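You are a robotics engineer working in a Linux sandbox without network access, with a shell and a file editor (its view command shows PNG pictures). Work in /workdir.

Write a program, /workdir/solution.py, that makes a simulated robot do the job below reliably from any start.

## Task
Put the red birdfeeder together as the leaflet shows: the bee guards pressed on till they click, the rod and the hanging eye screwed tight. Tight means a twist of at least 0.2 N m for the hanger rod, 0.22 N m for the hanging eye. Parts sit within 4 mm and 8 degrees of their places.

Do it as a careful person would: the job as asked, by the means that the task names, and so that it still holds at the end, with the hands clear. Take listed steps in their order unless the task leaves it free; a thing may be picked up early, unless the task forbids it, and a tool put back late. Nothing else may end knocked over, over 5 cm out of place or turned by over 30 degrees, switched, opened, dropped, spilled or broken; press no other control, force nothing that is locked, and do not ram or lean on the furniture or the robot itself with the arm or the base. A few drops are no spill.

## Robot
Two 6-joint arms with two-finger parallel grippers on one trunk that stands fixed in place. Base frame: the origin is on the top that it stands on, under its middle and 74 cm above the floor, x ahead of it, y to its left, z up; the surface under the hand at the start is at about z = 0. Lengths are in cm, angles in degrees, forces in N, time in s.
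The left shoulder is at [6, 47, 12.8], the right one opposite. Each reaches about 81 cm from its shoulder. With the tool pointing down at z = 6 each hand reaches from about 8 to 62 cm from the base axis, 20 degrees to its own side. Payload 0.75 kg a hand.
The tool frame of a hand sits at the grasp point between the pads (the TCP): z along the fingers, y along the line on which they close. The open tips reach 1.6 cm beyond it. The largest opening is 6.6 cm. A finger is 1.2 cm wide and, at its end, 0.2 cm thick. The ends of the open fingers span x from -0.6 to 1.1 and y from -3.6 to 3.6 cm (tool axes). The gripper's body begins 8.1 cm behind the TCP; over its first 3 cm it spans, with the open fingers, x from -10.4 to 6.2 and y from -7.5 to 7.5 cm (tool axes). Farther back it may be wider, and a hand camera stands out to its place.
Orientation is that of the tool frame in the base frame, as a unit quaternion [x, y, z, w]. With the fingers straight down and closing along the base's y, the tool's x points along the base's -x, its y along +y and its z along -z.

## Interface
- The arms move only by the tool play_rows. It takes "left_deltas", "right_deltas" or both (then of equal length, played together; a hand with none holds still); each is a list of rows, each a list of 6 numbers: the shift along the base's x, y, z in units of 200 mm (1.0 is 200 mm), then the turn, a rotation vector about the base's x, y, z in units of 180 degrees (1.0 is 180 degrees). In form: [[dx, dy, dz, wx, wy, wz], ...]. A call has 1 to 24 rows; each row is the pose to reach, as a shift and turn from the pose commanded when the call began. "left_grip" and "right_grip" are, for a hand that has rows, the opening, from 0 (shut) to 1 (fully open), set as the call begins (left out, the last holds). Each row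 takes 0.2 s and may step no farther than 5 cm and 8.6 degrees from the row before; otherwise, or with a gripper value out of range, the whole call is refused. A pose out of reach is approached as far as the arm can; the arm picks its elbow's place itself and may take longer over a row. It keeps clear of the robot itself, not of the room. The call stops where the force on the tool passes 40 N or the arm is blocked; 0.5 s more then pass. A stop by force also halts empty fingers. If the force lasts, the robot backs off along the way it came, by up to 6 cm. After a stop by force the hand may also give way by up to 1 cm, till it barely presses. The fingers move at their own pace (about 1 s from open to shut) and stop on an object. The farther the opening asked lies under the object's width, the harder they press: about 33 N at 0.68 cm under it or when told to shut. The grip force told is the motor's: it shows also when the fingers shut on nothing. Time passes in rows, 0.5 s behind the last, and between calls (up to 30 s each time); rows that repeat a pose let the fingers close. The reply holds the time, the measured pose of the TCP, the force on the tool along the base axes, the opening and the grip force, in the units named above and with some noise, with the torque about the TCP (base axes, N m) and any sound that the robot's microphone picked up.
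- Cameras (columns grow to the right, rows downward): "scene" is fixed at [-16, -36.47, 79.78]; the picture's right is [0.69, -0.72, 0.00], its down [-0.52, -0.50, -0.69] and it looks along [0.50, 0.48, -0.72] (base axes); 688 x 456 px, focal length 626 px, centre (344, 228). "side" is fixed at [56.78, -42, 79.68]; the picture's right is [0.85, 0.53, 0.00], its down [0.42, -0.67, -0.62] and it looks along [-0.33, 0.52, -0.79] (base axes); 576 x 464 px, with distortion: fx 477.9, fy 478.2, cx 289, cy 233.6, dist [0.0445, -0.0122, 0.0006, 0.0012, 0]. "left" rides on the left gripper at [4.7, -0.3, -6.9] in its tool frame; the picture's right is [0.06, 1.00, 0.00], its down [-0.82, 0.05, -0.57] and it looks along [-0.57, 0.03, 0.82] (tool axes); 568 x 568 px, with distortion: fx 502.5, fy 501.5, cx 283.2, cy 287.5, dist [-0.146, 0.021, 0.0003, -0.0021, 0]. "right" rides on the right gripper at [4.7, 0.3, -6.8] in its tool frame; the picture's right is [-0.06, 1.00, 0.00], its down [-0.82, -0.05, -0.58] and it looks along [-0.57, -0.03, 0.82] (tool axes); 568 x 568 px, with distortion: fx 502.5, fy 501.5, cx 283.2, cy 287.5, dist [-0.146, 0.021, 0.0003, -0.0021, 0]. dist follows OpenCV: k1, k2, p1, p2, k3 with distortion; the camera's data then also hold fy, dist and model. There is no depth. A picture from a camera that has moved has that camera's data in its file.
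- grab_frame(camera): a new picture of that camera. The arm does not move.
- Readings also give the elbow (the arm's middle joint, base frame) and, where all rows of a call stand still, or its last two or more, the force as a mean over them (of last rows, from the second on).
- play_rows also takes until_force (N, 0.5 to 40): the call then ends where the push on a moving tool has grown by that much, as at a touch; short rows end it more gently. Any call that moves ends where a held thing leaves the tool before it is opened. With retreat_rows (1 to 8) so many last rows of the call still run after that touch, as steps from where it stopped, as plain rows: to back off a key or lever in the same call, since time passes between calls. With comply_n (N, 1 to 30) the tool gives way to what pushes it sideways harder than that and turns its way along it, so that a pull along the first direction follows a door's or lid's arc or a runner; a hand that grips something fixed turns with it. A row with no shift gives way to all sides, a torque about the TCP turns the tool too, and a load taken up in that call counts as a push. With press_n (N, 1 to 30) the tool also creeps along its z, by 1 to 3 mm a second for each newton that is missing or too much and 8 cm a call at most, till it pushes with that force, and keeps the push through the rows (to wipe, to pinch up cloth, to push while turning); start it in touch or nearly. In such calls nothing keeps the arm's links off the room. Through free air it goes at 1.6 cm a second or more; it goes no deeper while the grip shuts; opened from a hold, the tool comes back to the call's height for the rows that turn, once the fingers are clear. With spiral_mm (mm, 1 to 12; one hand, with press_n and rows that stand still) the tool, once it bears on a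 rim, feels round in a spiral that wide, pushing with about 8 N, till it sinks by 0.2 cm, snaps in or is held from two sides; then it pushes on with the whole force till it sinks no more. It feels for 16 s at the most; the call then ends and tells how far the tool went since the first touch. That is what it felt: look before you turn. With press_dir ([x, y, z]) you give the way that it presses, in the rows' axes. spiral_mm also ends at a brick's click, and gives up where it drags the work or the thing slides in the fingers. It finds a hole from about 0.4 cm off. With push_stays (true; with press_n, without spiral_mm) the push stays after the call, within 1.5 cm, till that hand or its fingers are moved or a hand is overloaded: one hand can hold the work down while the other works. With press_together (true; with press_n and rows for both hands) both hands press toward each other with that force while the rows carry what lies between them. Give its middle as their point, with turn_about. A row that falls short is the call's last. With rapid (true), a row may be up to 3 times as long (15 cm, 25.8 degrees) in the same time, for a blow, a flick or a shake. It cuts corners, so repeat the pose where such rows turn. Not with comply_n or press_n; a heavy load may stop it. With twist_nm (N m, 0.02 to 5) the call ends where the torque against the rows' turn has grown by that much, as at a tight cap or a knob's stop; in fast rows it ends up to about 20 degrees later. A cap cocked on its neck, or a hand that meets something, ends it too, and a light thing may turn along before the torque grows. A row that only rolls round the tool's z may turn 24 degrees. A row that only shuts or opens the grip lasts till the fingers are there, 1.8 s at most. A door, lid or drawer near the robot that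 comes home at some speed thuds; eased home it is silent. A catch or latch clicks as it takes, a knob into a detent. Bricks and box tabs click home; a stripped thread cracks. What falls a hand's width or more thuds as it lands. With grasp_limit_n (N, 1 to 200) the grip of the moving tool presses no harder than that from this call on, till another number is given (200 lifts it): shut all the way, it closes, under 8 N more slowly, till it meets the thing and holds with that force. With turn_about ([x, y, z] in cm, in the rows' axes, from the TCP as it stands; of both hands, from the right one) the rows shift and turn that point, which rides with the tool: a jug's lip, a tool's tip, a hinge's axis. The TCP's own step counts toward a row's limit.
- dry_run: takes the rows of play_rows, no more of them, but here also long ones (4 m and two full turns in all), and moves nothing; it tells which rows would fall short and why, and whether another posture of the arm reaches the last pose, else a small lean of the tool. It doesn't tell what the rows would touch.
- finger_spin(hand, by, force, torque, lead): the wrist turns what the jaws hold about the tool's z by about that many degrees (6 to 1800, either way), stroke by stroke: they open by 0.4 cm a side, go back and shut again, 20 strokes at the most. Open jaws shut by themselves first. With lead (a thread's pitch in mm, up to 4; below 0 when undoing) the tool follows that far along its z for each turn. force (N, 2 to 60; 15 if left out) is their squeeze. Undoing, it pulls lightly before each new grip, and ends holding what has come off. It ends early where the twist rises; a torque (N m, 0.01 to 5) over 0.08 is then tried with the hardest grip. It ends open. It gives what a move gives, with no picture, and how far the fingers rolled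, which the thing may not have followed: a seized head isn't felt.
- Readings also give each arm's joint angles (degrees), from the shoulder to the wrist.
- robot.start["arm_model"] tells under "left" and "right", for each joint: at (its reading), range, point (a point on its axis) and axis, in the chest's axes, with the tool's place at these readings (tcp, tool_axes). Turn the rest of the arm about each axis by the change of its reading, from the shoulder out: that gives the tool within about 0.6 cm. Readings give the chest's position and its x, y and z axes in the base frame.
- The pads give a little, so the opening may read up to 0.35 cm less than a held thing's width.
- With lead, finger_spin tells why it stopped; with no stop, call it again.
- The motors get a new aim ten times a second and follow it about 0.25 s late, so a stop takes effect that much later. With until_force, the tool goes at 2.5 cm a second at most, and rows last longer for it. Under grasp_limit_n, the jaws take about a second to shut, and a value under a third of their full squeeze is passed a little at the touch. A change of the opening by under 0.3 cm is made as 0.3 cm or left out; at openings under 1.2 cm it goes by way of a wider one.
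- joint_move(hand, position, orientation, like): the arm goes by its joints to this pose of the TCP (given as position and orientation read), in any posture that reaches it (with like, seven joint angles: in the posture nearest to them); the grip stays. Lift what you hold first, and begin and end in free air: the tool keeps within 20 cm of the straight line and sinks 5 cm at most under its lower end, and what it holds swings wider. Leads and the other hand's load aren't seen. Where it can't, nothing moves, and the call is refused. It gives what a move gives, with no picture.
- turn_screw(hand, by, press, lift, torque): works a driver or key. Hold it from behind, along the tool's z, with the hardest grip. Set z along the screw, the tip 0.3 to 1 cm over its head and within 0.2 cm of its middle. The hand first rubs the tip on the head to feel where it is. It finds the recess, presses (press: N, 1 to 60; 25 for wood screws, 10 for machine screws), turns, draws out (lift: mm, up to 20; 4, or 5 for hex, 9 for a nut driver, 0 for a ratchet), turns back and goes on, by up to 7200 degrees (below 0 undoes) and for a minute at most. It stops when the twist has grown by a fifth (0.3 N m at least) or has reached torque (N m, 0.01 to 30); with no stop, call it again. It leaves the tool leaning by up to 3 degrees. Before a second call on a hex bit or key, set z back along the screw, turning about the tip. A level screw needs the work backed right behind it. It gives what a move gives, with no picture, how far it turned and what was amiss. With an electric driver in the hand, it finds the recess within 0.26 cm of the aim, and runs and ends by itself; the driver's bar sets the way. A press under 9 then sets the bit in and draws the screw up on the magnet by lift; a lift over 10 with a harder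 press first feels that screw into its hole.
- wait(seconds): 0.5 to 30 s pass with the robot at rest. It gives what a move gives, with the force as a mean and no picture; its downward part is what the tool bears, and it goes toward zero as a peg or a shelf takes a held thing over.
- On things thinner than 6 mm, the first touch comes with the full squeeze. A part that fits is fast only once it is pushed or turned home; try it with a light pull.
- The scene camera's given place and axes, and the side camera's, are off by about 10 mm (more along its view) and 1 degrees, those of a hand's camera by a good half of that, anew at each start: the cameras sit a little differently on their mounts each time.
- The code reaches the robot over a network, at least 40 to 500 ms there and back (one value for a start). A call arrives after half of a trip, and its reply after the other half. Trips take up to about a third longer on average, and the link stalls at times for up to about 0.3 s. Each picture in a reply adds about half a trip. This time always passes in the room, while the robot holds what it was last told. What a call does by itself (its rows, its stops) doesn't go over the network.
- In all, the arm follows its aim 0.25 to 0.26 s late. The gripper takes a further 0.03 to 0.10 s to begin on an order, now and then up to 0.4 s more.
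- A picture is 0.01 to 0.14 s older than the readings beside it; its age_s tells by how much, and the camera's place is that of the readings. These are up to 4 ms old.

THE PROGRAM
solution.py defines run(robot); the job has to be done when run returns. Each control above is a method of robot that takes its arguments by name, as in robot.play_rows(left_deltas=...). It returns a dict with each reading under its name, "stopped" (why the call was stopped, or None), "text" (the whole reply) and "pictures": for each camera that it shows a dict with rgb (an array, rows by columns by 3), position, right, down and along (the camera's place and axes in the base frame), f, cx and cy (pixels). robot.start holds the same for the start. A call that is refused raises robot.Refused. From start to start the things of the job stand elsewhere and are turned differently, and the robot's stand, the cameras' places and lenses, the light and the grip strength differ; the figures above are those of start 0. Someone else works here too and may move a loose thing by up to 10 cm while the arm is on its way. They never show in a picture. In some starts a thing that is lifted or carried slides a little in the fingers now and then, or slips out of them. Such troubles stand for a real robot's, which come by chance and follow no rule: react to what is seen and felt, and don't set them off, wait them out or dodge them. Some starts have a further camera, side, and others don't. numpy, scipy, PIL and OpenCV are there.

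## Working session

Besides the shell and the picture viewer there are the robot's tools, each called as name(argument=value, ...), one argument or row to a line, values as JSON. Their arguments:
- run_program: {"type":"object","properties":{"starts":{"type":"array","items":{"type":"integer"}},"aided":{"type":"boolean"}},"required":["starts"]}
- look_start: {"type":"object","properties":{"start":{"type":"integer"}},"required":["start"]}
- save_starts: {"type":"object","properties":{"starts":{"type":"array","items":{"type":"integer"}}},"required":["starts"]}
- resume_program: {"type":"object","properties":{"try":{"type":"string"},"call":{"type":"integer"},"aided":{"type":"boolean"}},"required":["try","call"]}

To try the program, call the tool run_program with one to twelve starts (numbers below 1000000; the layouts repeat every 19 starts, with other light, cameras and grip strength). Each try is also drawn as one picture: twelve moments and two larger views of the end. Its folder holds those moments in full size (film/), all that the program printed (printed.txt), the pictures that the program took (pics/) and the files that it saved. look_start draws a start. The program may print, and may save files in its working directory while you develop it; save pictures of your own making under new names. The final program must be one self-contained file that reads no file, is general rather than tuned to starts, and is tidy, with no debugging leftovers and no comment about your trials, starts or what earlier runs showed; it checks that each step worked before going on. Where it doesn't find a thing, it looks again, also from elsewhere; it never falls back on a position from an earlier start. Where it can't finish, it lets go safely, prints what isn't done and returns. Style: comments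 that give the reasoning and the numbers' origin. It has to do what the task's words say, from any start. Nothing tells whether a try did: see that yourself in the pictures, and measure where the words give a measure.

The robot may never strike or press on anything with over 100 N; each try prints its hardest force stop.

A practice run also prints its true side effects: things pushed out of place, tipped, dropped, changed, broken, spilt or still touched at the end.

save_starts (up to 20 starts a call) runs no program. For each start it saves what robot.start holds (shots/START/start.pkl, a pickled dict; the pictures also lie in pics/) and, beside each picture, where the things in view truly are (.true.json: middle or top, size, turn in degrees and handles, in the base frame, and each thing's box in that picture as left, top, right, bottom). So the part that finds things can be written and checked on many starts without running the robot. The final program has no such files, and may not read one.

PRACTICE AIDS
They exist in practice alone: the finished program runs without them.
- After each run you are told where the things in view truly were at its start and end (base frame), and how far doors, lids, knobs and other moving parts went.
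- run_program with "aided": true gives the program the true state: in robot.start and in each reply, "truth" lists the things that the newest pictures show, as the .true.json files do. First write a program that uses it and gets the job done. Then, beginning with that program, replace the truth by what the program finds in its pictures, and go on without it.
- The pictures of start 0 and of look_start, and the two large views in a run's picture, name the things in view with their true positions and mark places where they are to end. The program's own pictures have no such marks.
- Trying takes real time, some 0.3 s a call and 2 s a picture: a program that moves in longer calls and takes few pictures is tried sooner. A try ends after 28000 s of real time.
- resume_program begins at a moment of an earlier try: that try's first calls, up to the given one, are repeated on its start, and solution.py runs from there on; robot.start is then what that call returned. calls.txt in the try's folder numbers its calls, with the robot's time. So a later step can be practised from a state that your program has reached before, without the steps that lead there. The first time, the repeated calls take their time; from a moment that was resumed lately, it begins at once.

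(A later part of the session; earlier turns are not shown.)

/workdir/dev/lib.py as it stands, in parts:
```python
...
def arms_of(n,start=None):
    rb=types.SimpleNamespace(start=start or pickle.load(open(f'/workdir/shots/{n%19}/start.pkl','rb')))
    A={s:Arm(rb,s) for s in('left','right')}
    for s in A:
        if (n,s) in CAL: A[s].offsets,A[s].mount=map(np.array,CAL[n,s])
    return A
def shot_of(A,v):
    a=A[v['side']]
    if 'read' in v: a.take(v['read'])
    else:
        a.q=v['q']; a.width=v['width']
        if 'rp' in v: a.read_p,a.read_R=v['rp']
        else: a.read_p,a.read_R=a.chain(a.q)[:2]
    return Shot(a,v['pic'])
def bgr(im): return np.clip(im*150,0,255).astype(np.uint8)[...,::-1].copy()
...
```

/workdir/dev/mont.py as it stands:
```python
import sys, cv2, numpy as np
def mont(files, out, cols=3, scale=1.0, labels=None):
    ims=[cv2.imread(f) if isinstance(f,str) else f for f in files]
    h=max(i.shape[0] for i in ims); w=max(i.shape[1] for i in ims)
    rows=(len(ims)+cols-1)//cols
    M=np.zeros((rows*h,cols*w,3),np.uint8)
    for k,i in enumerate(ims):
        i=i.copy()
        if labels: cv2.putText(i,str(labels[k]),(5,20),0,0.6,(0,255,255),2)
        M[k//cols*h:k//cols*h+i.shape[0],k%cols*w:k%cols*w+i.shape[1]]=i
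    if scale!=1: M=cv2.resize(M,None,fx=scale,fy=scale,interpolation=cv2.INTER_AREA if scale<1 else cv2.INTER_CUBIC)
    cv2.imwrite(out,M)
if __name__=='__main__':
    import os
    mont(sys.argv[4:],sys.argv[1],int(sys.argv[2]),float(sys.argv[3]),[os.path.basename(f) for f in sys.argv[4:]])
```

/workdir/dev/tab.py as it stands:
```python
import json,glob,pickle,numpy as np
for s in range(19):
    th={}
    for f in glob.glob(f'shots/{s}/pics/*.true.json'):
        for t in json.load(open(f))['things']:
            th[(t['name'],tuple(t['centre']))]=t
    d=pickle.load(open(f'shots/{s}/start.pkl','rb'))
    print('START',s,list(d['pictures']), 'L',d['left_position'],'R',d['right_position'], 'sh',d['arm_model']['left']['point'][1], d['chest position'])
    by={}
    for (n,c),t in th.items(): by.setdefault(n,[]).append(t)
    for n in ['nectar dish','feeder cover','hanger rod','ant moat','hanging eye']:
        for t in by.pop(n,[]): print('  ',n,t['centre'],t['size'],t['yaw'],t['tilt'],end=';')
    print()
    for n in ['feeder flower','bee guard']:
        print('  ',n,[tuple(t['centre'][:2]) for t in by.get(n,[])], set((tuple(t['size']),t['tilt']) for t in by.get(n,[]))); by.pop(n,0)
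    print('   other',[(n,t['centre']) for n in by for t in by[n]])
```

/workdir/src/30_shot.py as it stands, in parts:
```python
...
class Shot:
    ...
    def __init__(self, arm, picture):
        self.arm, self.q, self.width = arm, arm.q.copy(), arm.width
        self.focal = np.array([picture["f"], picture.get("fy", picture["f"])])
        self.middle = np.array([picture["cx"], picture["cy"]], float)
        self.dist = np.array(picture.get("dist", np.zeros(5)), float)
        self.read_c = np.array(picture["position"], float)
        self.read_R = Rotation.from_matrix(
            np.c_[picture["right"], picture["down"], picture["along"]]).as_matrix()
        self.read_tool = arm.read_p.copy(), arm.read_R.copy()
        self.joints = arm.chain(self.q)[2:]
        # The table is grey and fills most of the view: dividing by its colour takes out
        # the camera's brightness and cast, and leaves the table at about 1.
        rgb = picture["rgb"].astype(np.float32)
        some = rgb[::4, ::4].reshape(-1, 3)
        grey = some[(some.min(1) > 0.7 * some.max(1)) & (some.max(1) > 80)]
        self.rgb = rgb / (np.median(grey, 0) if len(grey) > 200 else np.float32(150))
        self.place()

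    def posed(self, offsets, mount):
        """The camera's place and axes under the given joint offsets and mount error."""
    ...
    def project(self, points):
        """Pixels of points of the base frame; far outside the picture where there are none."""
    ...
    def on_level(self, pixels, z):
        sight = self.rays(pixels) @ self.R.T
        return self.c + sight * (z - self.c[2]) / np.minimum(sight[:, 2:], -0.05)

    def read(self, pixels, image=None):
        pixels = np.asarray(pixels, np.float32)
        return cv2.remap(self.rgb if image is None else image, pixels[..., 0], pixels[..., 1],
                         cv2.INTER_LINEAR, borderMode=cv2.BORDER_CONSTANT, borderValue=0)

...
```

```bash
cd /workdir && cat dev/exp_common.py dev/lib.py dev/e9.py dev/vis.py dev/study2.py
```

```text
import pickle, time
LOG=[]; _f=open('log.txt','w')
np.set_printoptions(precision=2,suppress=True,linewidth=200)
def say(*a): print(*a,file=_f,flush=True)
def snap(arm,tag='',cam=None):
    o=arm.robot.grab_frame(camera=cam or arm.side)
    LOG.append(dict(tag=tag,side=arm.side,pic=o['pictures'][cam or arm.side],q=arm.q.copy(),rp=(arm.read_p,arm.read_R),pose=arm.pose(),width=arm.width,truth=o.get('truth')))
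    pickle.dump(LOG,open('log.pkl','wb'))
    return o
_play=Arm.play
def extra(o): return [l for l in o['text'].split('\n') if not l.startswith(('left_','right_','chest','clock','left joints','right joints'))]
def play(self,rows,opening=None,**k):
    o=_play(self,rows,opening,**k); p,R=self.pose()
    say('   %6.1f'%o['clock'],self.side[0],len(rows),p,'tilt',R[:2,2]*57.3,'yaw %.0f'%bearing(-R[:,0]),'F',self.force,'Tz %.2f'%self.torque[2],'w',self.width,k or '',*[e[:150] for e in extra(o)])
    return o
Arm.play=play
def tr(o,name,near=None):
    L=[t for t in o['truth'] if t['name']==name]
    if near is not None: L.sort(key=lambda t:apart(t['centre'],near))
    t=L[0]; say('TRUTH',name,t['centre'],'yaw',t['yaw'],'tilt',t['tilt'],t['foot_top_z']); return t
def setup(robot):
    L=Arm(robot,'left'); R=Arm(robot,'right')
    L.offsets=np.array([-0.41,0.12,0.11,0.62,-0.14,1.74]); R.offsets=np.array([-0.82,-0.27,0.18,2.68,-0.26,-4.4])
    return L,R
def pick(A,c,z,yaw,w,hover=9):
    Q=tool_axes(yaw)
    A.move(at_height(c,hover),Q,opening=w); A.move(at_height(c,z+1),Q); A.aim(at_height(c,0),within=0.08); A.move(at_height(c,z)); 
    A.grip(0); p,R=A.pose(); say('held off',(at_height(c,0)-p)@R)
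    A.move(at_height(c,hover),Q)
    return (at_height(c,0)-p)@R
import glob,pickle,sys,os,types
sys.path.insert(0,'/workdir/dev')
from mont import mont
exec(compile(''.join(open(f).read() for f in sorted(glob.glob('/workdir/src/*.py'))),'SRC','exec'))
np.set_printoptions(precision=2,suppress=True,linewidth=200)
CAL={(0,'right'):([-0.82,-0.27,0.18,2.68,-0.26,-4.4],[-0.48,0.22,-0.2,-0.4,0.23,-0.09]),(0,'left'):([-0.41,0.12,0.11,0.62,-0.14,1.74],[0.14,0.03,-0.19,0.01,-0.35,-0.38]),
 (4,'right'):([0.29,0.14,-0.05,0.03,-0.81,3.62],[-0.91,0.03,0.13,0.42,-0.11,0.66]),(7,'right'):([1.28,0.24,-0.43,-2.68,-1.14,-1.79],[0.47,-0.25,0.31,0.17,-0.04,-0.24]),(7,'left'):([-0.85,-0.16,0.1,1.,0.89,0.4],[0.11,-0.04,0.11,1.,-0.16,-0.12])}
def arms_of(n,start=None):
    rb=types.SimpleNamespace(start=start or pickle.load(open(f'/workdir/shots/{n%19}/start.pkl','rb')))
    A={s:Arm(rb,s) for s in('left','right')}
    for s in A:
        if (n,s) in CAL: A[s].offsets,A[s].mount=map(np.array,CAL[n,s])
    return A
def shot_of(A,v):
    a=A[v['side']]
    if 'read' in v: a.take(v['read'])
    else:
        a.q=v['q']; a.width=v['width']
        if 'rp' in v: a.read_p,a.read_R=v['rp']
        else: a.read_p,a.read_R=a.chain(a.q)[:2]
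    return Shot(a,v['pic'])
def bgr(im): return np.clip(im*150,0,255).astype(np.uint8)[...,::-1].copy()
def side_view(S,c,w,z0,z1,k=60):
    d=unit(at_height(np.array(c)-S.c,0)); e=np.cross(d,UP)
    z,u=np.meshgrid(np.arange(z1,z0,-1/k),np.arange(-w,w,1/k),indexing='ij')
    im=bgr(S.read(S.project(at_height(c,0)+u[...,None]*e+z[...,None]*UP)))
    for zz in np.arange(np.ceil(z0),z1,0.5):
        y=int((z1-zz)*k); cv2.line(im,(0,y),(im.shape[1] if zz%1==0 else 20,y),(255,255,0),1)
        if zz%1==0: cv2.putText(im,'%g'%zz,(0,y-2),0,0.5,(255,0,0),1)
    for uu in np.arange(-int(w),w,1): x=int((uu+w)*k); cv2.line(im,(x,0),(x,im.shape[0]),(255,255,0),1)
    return im
def top_view(S,c,w,z,k=60):
    im=bgr(S.from_above(np.array(c[:2])-w,np.array(c[:2])+w,z,1/k))
    for uu in np.arange(-int(w),w,1):
        x=int((uu+w)*k); cv2.line(im,(x,0),(x,im.shape[0]),(255,255,0),1); cv2.line(im,(0,x),(im.shape[0],x),(255,255,0),1)
    return im
VIEWS=[(5,30,25,0,-10),(22,21,24,70,-10),(40,45,20,100,0),(35,35,24,0,-14),(62,46,20,-70,0),(64,50,19,-160,-18),(57,34,25,0,-15),(78,31,22,0,-5)]
def view(A,b,r,z,roll,lean):
    s=-np.sign(A.shoulder[1])
    A.move(at_height(A.shoulder+r*heading(s*b),z),tool_axes(s*(b+roll),lean),opening=6.6)
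def run(robot):
    L=Arm(robot,'left'); R=Arm(robot,'right')
    pickle.dump({k:v for k,v in robot.start.items() if k!='pictures'},open('start.pkl','wb'))
    for A in (L,R):
        A.reckon(); view(A,*VIEWS[0])
    for A in (L,R):
        snap(A,'s')
        for v in VIEWS[1:]:
            view(A,*v); snap(A,'s')
        seen={}
        for v in LOG:
            for t in v['truth']: seen[t['name'],tuple(t['centre'])]=t
        n=set()
        for (name,c),t in seen.items():
            if name in n or name not in('nectar dish','feeder cover','feeder flower','bee guard','ant moat','hanging eye','hanger rod') or not 22<apart(c,A.shoulder)<52 or c[0]>50 or apart(c,[0,0])<20: continue
            n.add(name); b=bearing(np.array(c)-A.shoulder)+(len(n)%3-1)*60
            A.move(at_height(c,19),tool_axes(b))
            near=[1 for (m,d) in seen if m=='hanger rod' and apart(c,d)<14]
            z=max(t['foot_top_z'][1]+(7 if name!='hanger rod' else 3),13.5 if near else 0)
            A.move(at_height(c,z)); snap(A,name); A.move(at_height(c,19))
        view(A,*VIEWS[0])
import cv2, numpy as np
from scipy.spatial.transform import Rotation as Rot
UP=np.array([0,0,1.])
def unit(v): return v/np.linalg.norm(v,axis=-1,keepdims=True)
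class Shot:
    def __init__(s,pic):
        s.f=np.array([pic['f'],pic.get('fy',pic['f'])]); s.c0=np.array([pic['cx'],pic['cy']]); s.dist=np.array(pic.get('dist',np.zeros(5)),float)
        s.c=np.array(pic['position'],float); s.R=Rot.from_matrix(np.c_[pic['right'],pic['down'],pic['along']]).as_matrix()
        im=pic['rgb'].astype(np.float32)
        sm=im[::4,::4].reshape(-1,3); m=(sm.min(1)>0.7*sm.max(1))&(sm.max(1)>70)
        grey=np.median(sm[m],0) if m.sum()>200 else np.ones(3)*150
        s.im=im/grey.astype(np.float32)
    def pix(s,X):
        x=X[...,0]/X[...,2]; y=X[...,1]/X[...,2]; k1,k2,p1,p2,k3=s.dist; r=x*x+y*y; g=1+r*(k1+r*(k2+r*k3))
        uv=np.stack([x*g+2*p1*x*y+p2*(r+2*x*x),y*g+p1*(r+2*y*y)+2*p2*x*y],-1)*s.f+s.c0
        uv[(X[...,2]<0.5)|(r>1.3)]=-999
        return uv
    def project(s,X): return s.pix((np.asarray(X,float)-s.c)@s.R)
    def rays(s,uv):
        K=np.array([[s.f[0],0,s.c0[0]],[0,s.f[1],s.c0[1]],[0,0,1]])
        x=cv2.undistortPointsIter(np.array(uv,float).reshape(-1,1,2),K,s.dist,None,None,(3,30,1e-9)).reshape(-1,2)
        return np.c_[x,np.ones(len(x))]
    def on_plane(s,uv,z):
        w=s.rays(uv)@s.R.T; return s.c+w*((z-s.c[2])/w[:,2:])
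    def sample(s,uv,im=None):
        uv=uv.astype(np.float32)
        return cv2.remap(s.im if im is None else im,uv[...,0],uv[...,1],cv2.INTER_LINEAR,borderMode=cv2.BORDER_CONSTANT,borderValue=0)
    def flat(s,lo,hi,z,step):
        x,y=np.meshgrid(np.arange(lo[0],hi[0],step),np.arange(lo[1],hi[1],step),indexing='ij')
        return s.sample(s.project(np.stack([x,y,np.full_like(x,z)],-1)))
def ringk(r0,r1):
    n=int(np.ceil(r1)); d=np.hypot(*np.mgrid[-n:n+1,-n:n+1]); return ((d>=r0)&(d<=r1)).astype(np.uint8)
def polar(s,c,radii,n=36):
    a=np.arange(n)*2*np.pi/n; d=np.c_[np.cos(a),np.sin(a),0*a]
    return s.sample(s.project(c+d[:,None]*np.asarray(radii)[None,:,None])),d
def fit_hole(s,c,r):
    c=np.array(c,float)
    for it in range(3):
        rad=np.linspace(0,2*r,41); P,d=polar(s,c,rad,24); I=P[...,0]+P[...,1]
        out=np.median(I[:,32:38],1); inn=I[:,10:16].mean(1)
        mid=(out+inn)/2
        k=np.array([40-np.argmax((I[i,:36]<mid[i])[::-1])-5 for i in range(24)]).clip(1,38)
        i=np.arange(24); e=rad[k]+(mid-I[i,k])/np.maximum(I[i,k+1]-I[i,k],1e-3)*rad[1]; e=e.clip(0,2*r)
        A=np.c_[d[:,:2],np.ones(24)]; w=np.ones(24)
        for _ in range(4):
            x=np.linalg.lstsq(A*w[:,None],e*w,rcond=None)[0]; res=e-A@x; w=1/np.sqrt(1+(res/(0.08*r))**2)
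        c[:2]+=x[:2]
    return c,x[2],np.median(np.abs(res))
def holes(s,z,r,r0,r1,step):
    b=s.on_plane([[0,0],[567,0],[0,450],[567,450],[283,0],[283,567]],z)[:,:2]
    lo=np.maximum(b.min(0),np.maximum(s.c[:2]-45,[0,-50])); hi=np.minimum(b.max(0),np.minimum(s.c[:2]+45,[66,62]))
    F=s.flat(lo,hi,z,step); I=(F[...,0]+F[...,1])/2
    k=ringk(0,r*0.8/step).astype(np.float32); disc=cv2.filter2D(I,-1,k/k.sum())
    ring=cv2.erode(I,ringk(r0/step,r1/step)); sc=(ring-disc)/(ring+0.2)
    pk=np.argwhere((sc>0.1)&(sc>=cv2.dilate(sc,np.ones((9,9)))))
    return [(np.r_[lo+p*step,z],sc[tuple(p)]) for p in pk]
def flowers(s):
    out=[]
    for c,sc in holes(s,0.85,0.4,0.6,1.0,0.1):
        c,r,e=fit_hole(s,c,0.4)
        P,d=polar(s,c,[0.7,0.9,1.1]); col=np.median(P.reshape(-1,3),0)
        if 0.33<r<0.5 and e<0.03 and col.min()>0.8*col.max(): out.append((c,r,e,sc))
    return out
def guards(s):
    out=[]
    for c,sc in holes(s,1.72,0.17,0.3,0.5,0.05):
        P,d=polar(s,c,[0.35,0.45]); col=np.median(P.reshape(-1,3),0)
        if col[2]>0.5*col[1] or col[1]<0.65*col[0]: continue
        c,r,e=fit_hole(s,c,0.17)
        if 0.1<r<0.25 and e<0.03: out.append((c,r,e,sc))
    return out
from study import *
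def fit(run,side,model,verbose=False):
    am,dish,D=pickle.load(open(run+'/obs.pkl','rb'))
    D=[d for d in D if d['side']==side]
    K=Kin({'arm_model':am},side)
    lm=sorted({(n,c) for d in D for n,c,_ in d['o']})
    for d in D:
        d['c'],d['R']=campose(d['pic']); d['q']=np.array(d['read'][side+'_joint angles'])[IDX]
        p,R,P,A=K.fk(d['q'],True); d['P']=P; d['A']=A; d['tp']=p; d['tR']=R
        # gravity torques from rough masses
        ms=[(0.8,(P[1]+P[2])/2,2),(0.6,(P[2]+P[4])/2,4),(0.15,P[4],5),(1.0,p-12*R[:,2]-1.0*R[:,0],6)]
        d['tau']=np.array([sum(m*np.cross(x-P[j],[0,0,-0.098])@A[j] for m,x,k in ms if j<k) for j in range(6)])
        d['ray']=rays(d['pic'],[g for _,_,g in d['o']]) if d['o'] else np.zeros((0,3))
        d['rr']=rays(d['pic'],d['ring']) if len(d['ring']) else np.zeros((0,3))
        d['id']=[lm.index((n,c)) for n,c,_ in d['o']]
    L0=np.array([c for n,c in lm]); isg=np.array([n=='bee guard' for n,c in lm])
    def pose(x,d):
        dq=np.radians(x[:6]*('off' in model)+x[12:18]*d['tau']*('flex' in model)+x[18:24]*np.tanh(d['tau']/0.03)*('play' in model))
        c=d['c'].copy(); R=d['R'].copy()
        c=c+R@x[6:9]; R=R@rod(np.radians(x[9:12]))
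        for j in range(5,-1,-1):
            Q=rod(d['A'][j]*dq[j]); c=d['P'][j]+Q@(c-d['P'][j]); R=Q@R
        if 'base' in model:
            Q=rod(np.radians(x[27:30])); c=d['P'][0]+Q@(c-d['P'][0])+x[24:27]; R=Q@R
        return c,R
    def res(x,parts=False):
        L=np.c_[L0+x[34:].reshape(-1,2),np.where(isg,1.72,0.85+x[30])]
        r=[];r2=[]
        for d in D:
            c,R=pose(x,d)
            X=(L[d['id']]-c)@R
            r.append(((X/X[:,2:]-d['ray'])[:,:2]*502).ravel())
            w=d['rr']@R.T; t=(2.0+x[31]-c[2])/w[:,2]; Y=c+w*t[:,None]
            r2.append((np.hypot(*(Y[:,:2]-dish[:2]).T)-9.7-x[32])*502/t*0.5)
        if parts: return r,r2
        return np.concatenate(r+r2+[x[34:]/0.03,x[:6]/5,x[6:9]/0.6,x[9:12]/0.6,x[12:24]/2,x[24:30]/1,x[30:34]/2])
    x=np.zeros(34+2*len(lm))
    x=least_squares(res,x,loss='soft_l1',f_scale=2,max_nfev=25).x
    x=least_squares(res,x,loss='cauchy',f_scale=1.5,max_nfev=25).x
    r,r2=res(x,True); a=np.concatenate(r)
    print(run,side,model,'med px',np.median(np.abs(a)).round(2),'90%',np.percentile(np.abs(a),90).round(2),'off',x[:6],'cam',x[6:12],'flex',x[12:18],'play',x[18:24],'base',x[24:30],'geo',x[30:33])
    if verbose:
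        for d,e in zip(D,r):
            c,R=pose(x,d); 
            print('  ',d['q'],'tau',d['tau'][1:],'dc',c-d['c'],'dR',Rot.from_matrix(R@d['R'].T).as_rotvec(degrees=True),'res',e.reshape(-1,2).mean(0) if len(e) else '')
if __name__=='__main__':
    for run in sys.argv[1:]:
        for side in('right','left'):
            for m in (['off'],['off','flex','play']): fit(run,side,m)
```

```bash
cd /workdir && cat dev/look1.py dev/mont.py && ls runs runs/015_start19 && python -c "
import pickle
L=pickle.load(open('runs/015_start19/log.pkl','rb'))
print([(v['tag'],v['side']) for v in L])
print(L[0]['truth'][:3]); print({k:(v if k!='rgb' else v.shape) for k,v in L[0]['pic'].items()})
S=pickle.load(open('shots/0/start.pkl','rb')); print(S.keys()); print(S['pictures'].keys())
" && python dev/look1.py runs/015_start19 0.62
```

```text
from lib import *
L=pickle.load(open(sys.argv[1]+'/log.pkl','rb'))
if len(sys.argv)>3: L=[L[int(i)] for i in sys.argv[3:]]
mont([v['pic']['rgb'][...,::-1].copy() for v in L],'out/a.png',4,float(sys.argv[2]),[v['tag'] for v in L])
import sys, cv2, numpy as np
def mont(files, out, cols=3, scale=1.0, labels=None):
    ims=[cv2.imread(f) if isinstance(f,str) else f for f in files]
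    h=max(i.shape[0] for i in ims); w=max(i.shape[1] for i in ims)
    rows=(len(ims)+cols-1)//cols
    M=np.zeros((rows*h,cols*w,3),np.uint8)
    for k,i in enumerate(ims):
        i=i.copy()
        if labels: cv2.putText(i,str(labels[k]),(5,20),0,0.6,(0,255,255),2)
        M[k//cols*h:k//cols*h+i.shape[0],k%cols*w:k%cols*w+i.shape[1]]=i
    if scale!=1: M=cv2.resize(M,None,fx=scale,fy=scale,interpolation=cv2.INTER_AREA if scale<1 else cv2.INTER_CUBIC)
    cv2.imwrite(out,M)
if __name__=='__main__':
    import os
    mont(sys.argv[4:],sys.argv[1],int(sys.argv[2]),float(sys.argv[3]),[os.path.basename(f) for f in sys.argv[4:]])
runs:
002_start1
003_start0
004_start0
005_start0
005_start4
005_start7
006_start0
007_start0
008_start0
009_start0
010_start0
011_start0
012_start0
013_start0
014_start0
015_start19
015_start20
015_start21
015_start22
015_start23
015_start24
015_start25
015_start26
015_start27
015_start28
015_start29
015_start30

runs/015_start19:
calls.txt
film
film.png
log.pkl
log.txt
pics
printed.txt
solution.py
start.pkl
[('s', 'left'), ('s', 'left'), ('s', 'left'), ('s', 'left'), ('s', 'left'), ('s', 'left'), ('s', 'left'), ('s', 'left'), ('nectar dish', 'left'), ('feeder cover', 'left'), ('feeder flower', 'left'), ('bee guard', 'left'), ('hanger rod', 'left'), ('s', 'right'), ('s', 'right'), ('s', 'right'), ('s', 'right'), ('s', 'right'), ('s', 'right'), ('s', 'right'), ('s', 'right'), ('feeder flower', 'right'), ('bee guard', 'right')]
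[{'name': 'nectar dish', 'centre': [28.1, 19.8, 3.4], 'size': [20.0, 20.0, 6.8], 'yaw': -5.0, 'tilt': 0, 'foot_top_z': [0.0, 6.9]}, {'name': 'feeder cover', 'centre': [35.0, 43.7, 1.5], 'size': [14.9, 14.9, 2.9], 'yaw': 90.0, 'tilt': 0, 'foot_top_z': [0.0, 2.9]}, {'name': 'feeder flower', 'centre': [19.9, 4.1, 0.7], 'size': [3.5, 3.3, 1.3], 'yaw': -106.0, 'tilt': 0, 'foot_top_z': [0.0, 1.3]}]
{'position': array([32.62, 44.31, 32.16]), 'right': array([0.0267, 0.9996, 0.0085]), 'down': array([ 0.9101, -0.0278,  0.4134]), 'along': array([ 0.4135, -0.0033, -0.9105]), 'f': 502.5, 'cx': 283.2, 'cy': 287.5, 'fy': 501.5, 'dist': array([-0.146 ,  0.021 ,  0.0003, -0.0021,  0.    ]), 'model': 'radial', 'age_s': 0.026, 'rgb': (568, 568, 3)}
dict_keys(['stopped', 'text', 'clock', 'left_position', 'left_orientation', 'left_ft_force', 'left_ft_torque', 'left_grip_width', 'left_finger_force', 'left_joint angles', 'left_elbow', 'right_position', 'right_orientation', 'right_ft_force', 'right_ft_torque', 'right_grip_width', 'right_finger_force', 'right_joint angles', 'right_elbow', 'chest position', 'chest axes', 'pictures', 'arm_model'])
dict_keys(['scene', 'right', 'left', 'side'])
```

View /workdir/start0/pics/000_scene.png

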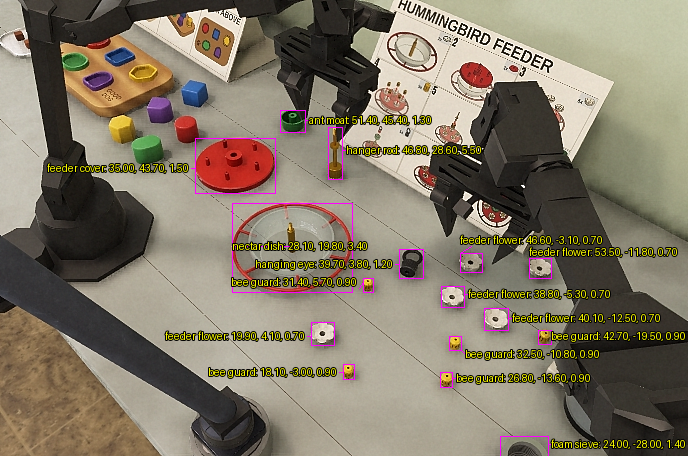

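```bash
cd /workdir/dev && python look1.py ../runs/015_start19 0.7 0 1 2 3 4 5 6 7 13 14 15 16 17 18 19 20 && python tab.py 2>/dev/null | head -40
```

```text
(no output)
```

View /workdir/dev/out/a.png

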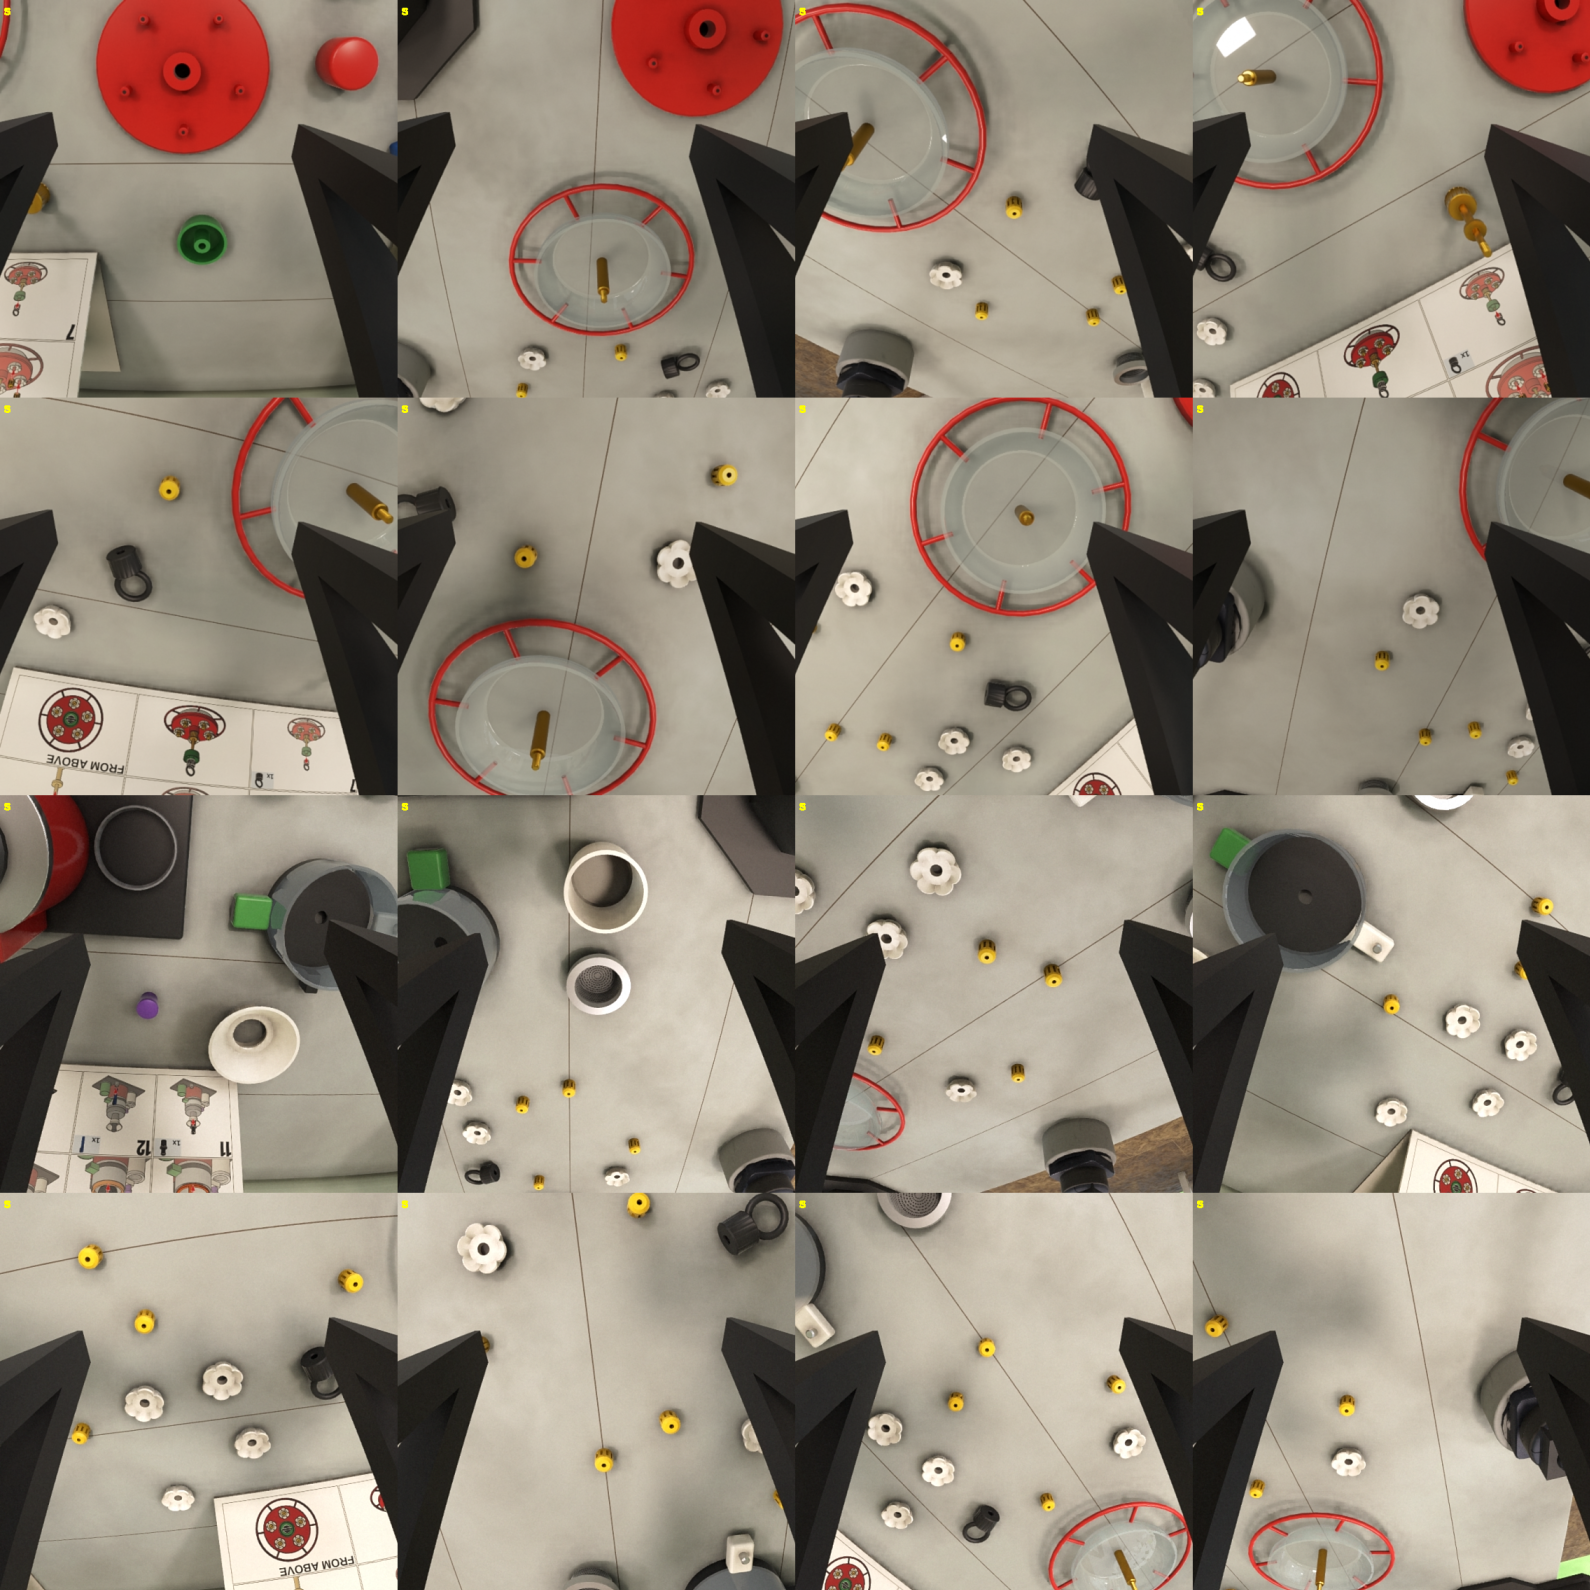

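```bash
cd /workdir/dev
cat > lay.py <<'E'
from lib import *
import json
def layout(n):
    T={}
    for f in glob.glob(f'/workdir/shots/{n%19}/pics/*.true.json'):
        J=json.load(open(f)); J=J if isinstance(J,list) else J.get('things',J)
        for t in J: T[t['name'],tuple(t['centre'])]=t
    for f in glob.glob(f'/workdir/runs/015_start*/log.pkl'):
        if int(f.split('start')[1].split('/')[0])%19==n%19 and os.path.exists(f[:-7]+'truth.pkl'): T.update(pickle.load(open(f[:-7]+'truth.pkl','rb')))
    return list(T.values())
if __name__=='__main__':
    for f in glob.glob('/workdir/runs/015_start*/log.pkl'):
        pickle.dump({(t['name'],tuple(t['centre'])):t for v in pickle.load(open(f,'rb')) for t in v['truth']},open(f[:-7]+'truth.pkl','wb'))
    import collections
    print({t['name']:t['size'] for n in range(19) for t in layout(n)})
    ims=[]
    col={'nectar dish':(0,0,255),'feeder cover':(0,0,160),'feeder flower':(255,255,255),'bee guard':(0,255,255),'hanger rod':(0,140,255),'ant moat':(0,200,0),'hanging eye':(0,0,0)}
    for n in range(19):
        k=3.2; im=np.full((int(80*k),int(130*k),3),150,np.uint8); P=lambda c:(int((65-c[1])*k),int((75-c[0])*k))
        for s in(47,-47): cv2.circle(im,P((6,s)),int(56*k),(200,100,0),1); cv2.circle(im,P((6,s)),int(64*k),(200,170,120),1)
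        cv2.circle(im,P((0,0)),int(4.5*k),(60,60,60),-1)
        for t in layout(n): cv2.circle(im,P(t['centre']),int(max(t['size'][:2])/2*k),col.get(t['name'],(255,0,255)),-1 if t['name'] in col else 1)
        cv2.rectangle(im,(0,0),im.shape[1::-1],(0,0,0),2); ims.append(im)
    mont(ims,'out/a.png',4,1,list(range(19)))
E
python lay.py
```

```text
{'nectar dish': [20.0, 20.0, 6.8], 'feeder cover': [14.9, 14.9, 2.9], 'feeder flower': [3.5, 3.3, 1.3], 'ant moat': [5.0, 5.0, 2.6], 'bee guard': [1.5, 1.5, 1.7], 'hanger rod': [2.7, 2.6, 11.0], 'hanging eye': [3.6, 2.5, 5.2], 'foam sieve': [5.9, 5.9, 2.7], 'juicer base': [28.0, 15.5, 15.1], 'red round cover': [4.3, 4.3, 3.8], 'birdfeeder leaflet': [42.0, 19.3, 26.5], 'juice beaker': [5.8, 5.8, 7.0], 'juicing bowl': [16.9, 12.3, 6.2], 'blue square cover': [4.0, 4.0, 3.8], 'purple arched cover': [4.0, 4.4, 3.8], 'green oval cover': [5.5, 3.9, 3.8]}
```

View /workdir/dev/out/a.png

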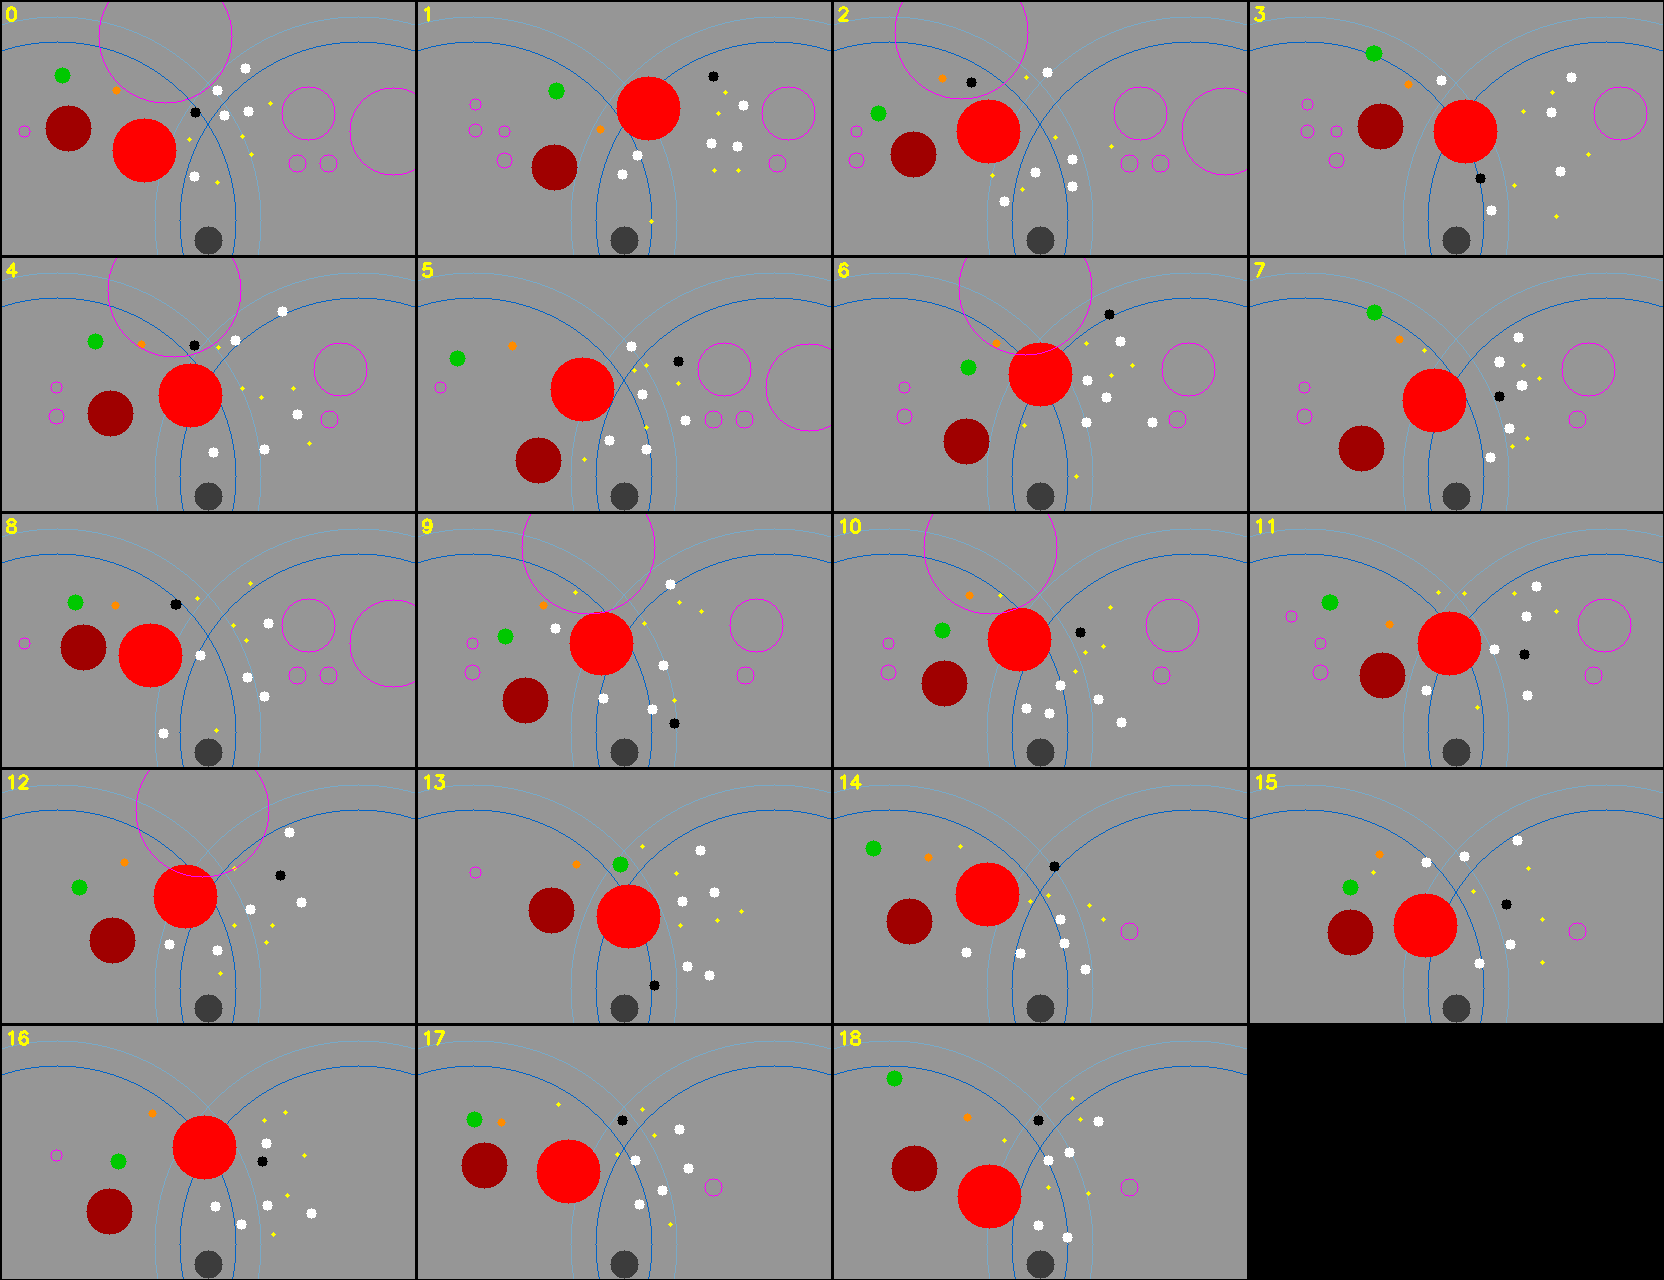

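```bash
cd /workdir && cat > src/40_find.py <<'E'
# ------------------------------------------------------------- finding things

def circle(r, z, n=32):
    angles = np.arange(n) * 2 * np.pi / n
    return np.c_[r * np.cos(angles), r * np.sin(angles), np.full(n, z)]


def drum(r, low, high):
    return np.r_[circle(r, low), circle(r, high)]


def ramp(value, low, high):
    return np.clip((value - low) / (high - low), 0, 1)


def tint(rgb, name):
    """How much each pixel looks like the named colour, from 0 to 1."""
    r, g, b = rgb[..., 0], rgb[..., 1], rgb[..., 2]
    if name == "red":
        return ramp((r - np.maximum(g, b)) / (r + 0.1), 0.15, 0.5)
    if name == "yellow":        # guards and brass
        return ramp((g - b) / (g + 0.1), 0.12, 0.45) * ramp(r / (g + 0.01), 0.8, 0.95) * ramp(g / (r + 0.01), 0.35, 0.5)
    if name == "green":
        return ramp((g - np.maximum(r, b)) / (g + 0.1), 0.05, 0.3)
    if name == "white":
        return ramp(rgb.min(-1), 0.6, 1.0)
    if name == "black":
        return ramp(rgb.max(-1), 0.85, 0.5)
    return 1 - (r + g) / 2      # "dim", and not clipped, so that a hole's edge stays where it is


def blobs(shot, mask, z, least, most):
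    """Where on level z those patches of a mask lie whose size, in cm², is in the given range."""
    _, _, stats, middles = cv2.connectedComponentsWithStats(mask.astype(np.uint8))
    if len(middles) < 2:
        return []
    places = shot.on_level(middles[1:], z)
    area = stats[1:, cv2.CC_STAT_AREA] * ((places - shot.c) @ shot.R[:, 2] / shot.focal[0]) ** 2
    return places[(area > least) & (area < most)]


def match(shot, colour, shape, place, reach, band=0.15):
    """Slide the outline of a shape (convex pieces about place) over the picture, by reach at most.

    Gives the place where the colour steps most across the outline, and that step. Only a
    narrow band along the outline counts, so a finger that hides a piece of it does no harm.
    """
    middle = np.concatenate(shape).mean(0)
    place = np.array(place, float)
    for _ in range(2):
        pieces = [shot.project(place + piece) for piece in shape]
        corners = np.concatenate(pieces)
        if corners.min() < -900:
            return place, 0.0
        scale = shot.focal[0] / ((place + middle - shot.c) @ shot.R[:, 2])
        blur, play = max(band * scale, 1.3), int(reach * scale) + 2
        low = np.floor(corners.min(0) - 2.5 * blur)
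        size = (np.ceil(corners.max(0) + 2.5 * blur) - low + 1).astype(int)
        fine = np.zeros(size[::-1] * 3, np.uint8)
        for piece in pieces:
            hull = cv2.convexHull(np.rint(((piece - low) * 3 + 1) * 16).astype(np.int32))
            cv2.fillConvexPoly(fine, hull, 255, cv2.LINE_8, 4)
        mask = cv2.resize(fine, tuple(size), interpolation=cv2.INTER_AREA).astype(np.float32) / 255
        kernel = cv2.GaussianBlur(mask, (0, 0), blur / 3) - cv2.GaussianBlur(mask, (0, 0), blur)
        window = cv2.getRectSubPix(shot.tint(colour), tuple(size + 2 * play), tuple(low + (size - 1) / 2))
        steps = cv2.matchTemplate(window, kernel / (kernel * mask).sum(), cv2.TM_CCORR)
        row, column = np.array(np.unravel_index(steps[1:-1, 1:-1].argmax(), (2 * play - 1,) * 2)) + 1
        shift = np.array([column + summit(steps[row, column - 1:column + 2]),
                          row + summit(steps[row - 1:row + 2, column])]) - play
        place = shot.on_level(shot.project(place + middle) + shift, place[2] + middle[2])[0] - middle
        reach = min(reach, band)
    return place, float(steps[row, column])


def summit(three):
    """Where the parabola through three neighbours peaks."""
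    return float(np.clip((three[2] - three[0]) / max(4 * three[1] - 2 * three[0] - 2 * three[2], 1e-9), -1, 1))
E
python - <<'E'
import re
s=open('/workdir/src/30_shot.py').read()
s=s.replace("""        self.place()

    def posed""","""        self.tints = {}
        self.place()

    def tint(self, colour):
        if colour not in self.tints:
            self.tints[colour] = tint(self.rgb, colour)
        return self.tints[colour]

    def posed""")
open('/workdir/src/30_shot.py','w').write(s)
E
cat >> dev/lib.py <<'E'
def load(n,run='015'):
    d=f'/workdir/runs/{run}_start{n}'; A=arms_of(n,pickle.load(open(d+'/start.pkl','rb')))
    L=pickle.load(open(d+'/log.pkl','rb'))
    T={(t['name'],tuple(t['centre'])):t for v in L for t in v['truth']}
    S=[shot_of(A,v) for v in L]
    for s,v in zip(S,L): s.tag=v['tag']
    return A,S,list(T.values())
E
cd dev && cat > t1.py <<'E'
from lib import *
ims=[]
for n in range(19,31):
    A,S,T=load(n)
    for k in (3,6):
        s=S[k]
        a=np.dstack([s.tint('green'),s.tint('yellow'),s.tint('red')]); a=np.maximum(a,0.45*s.tint('black')[...,None])
        ims+= [bgr(s.rgb),(a*255).astype(np.uint8)]
mont(ims,'out/a.png',8,0.36)
E
python t1.py
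```

```text
(no output)
```

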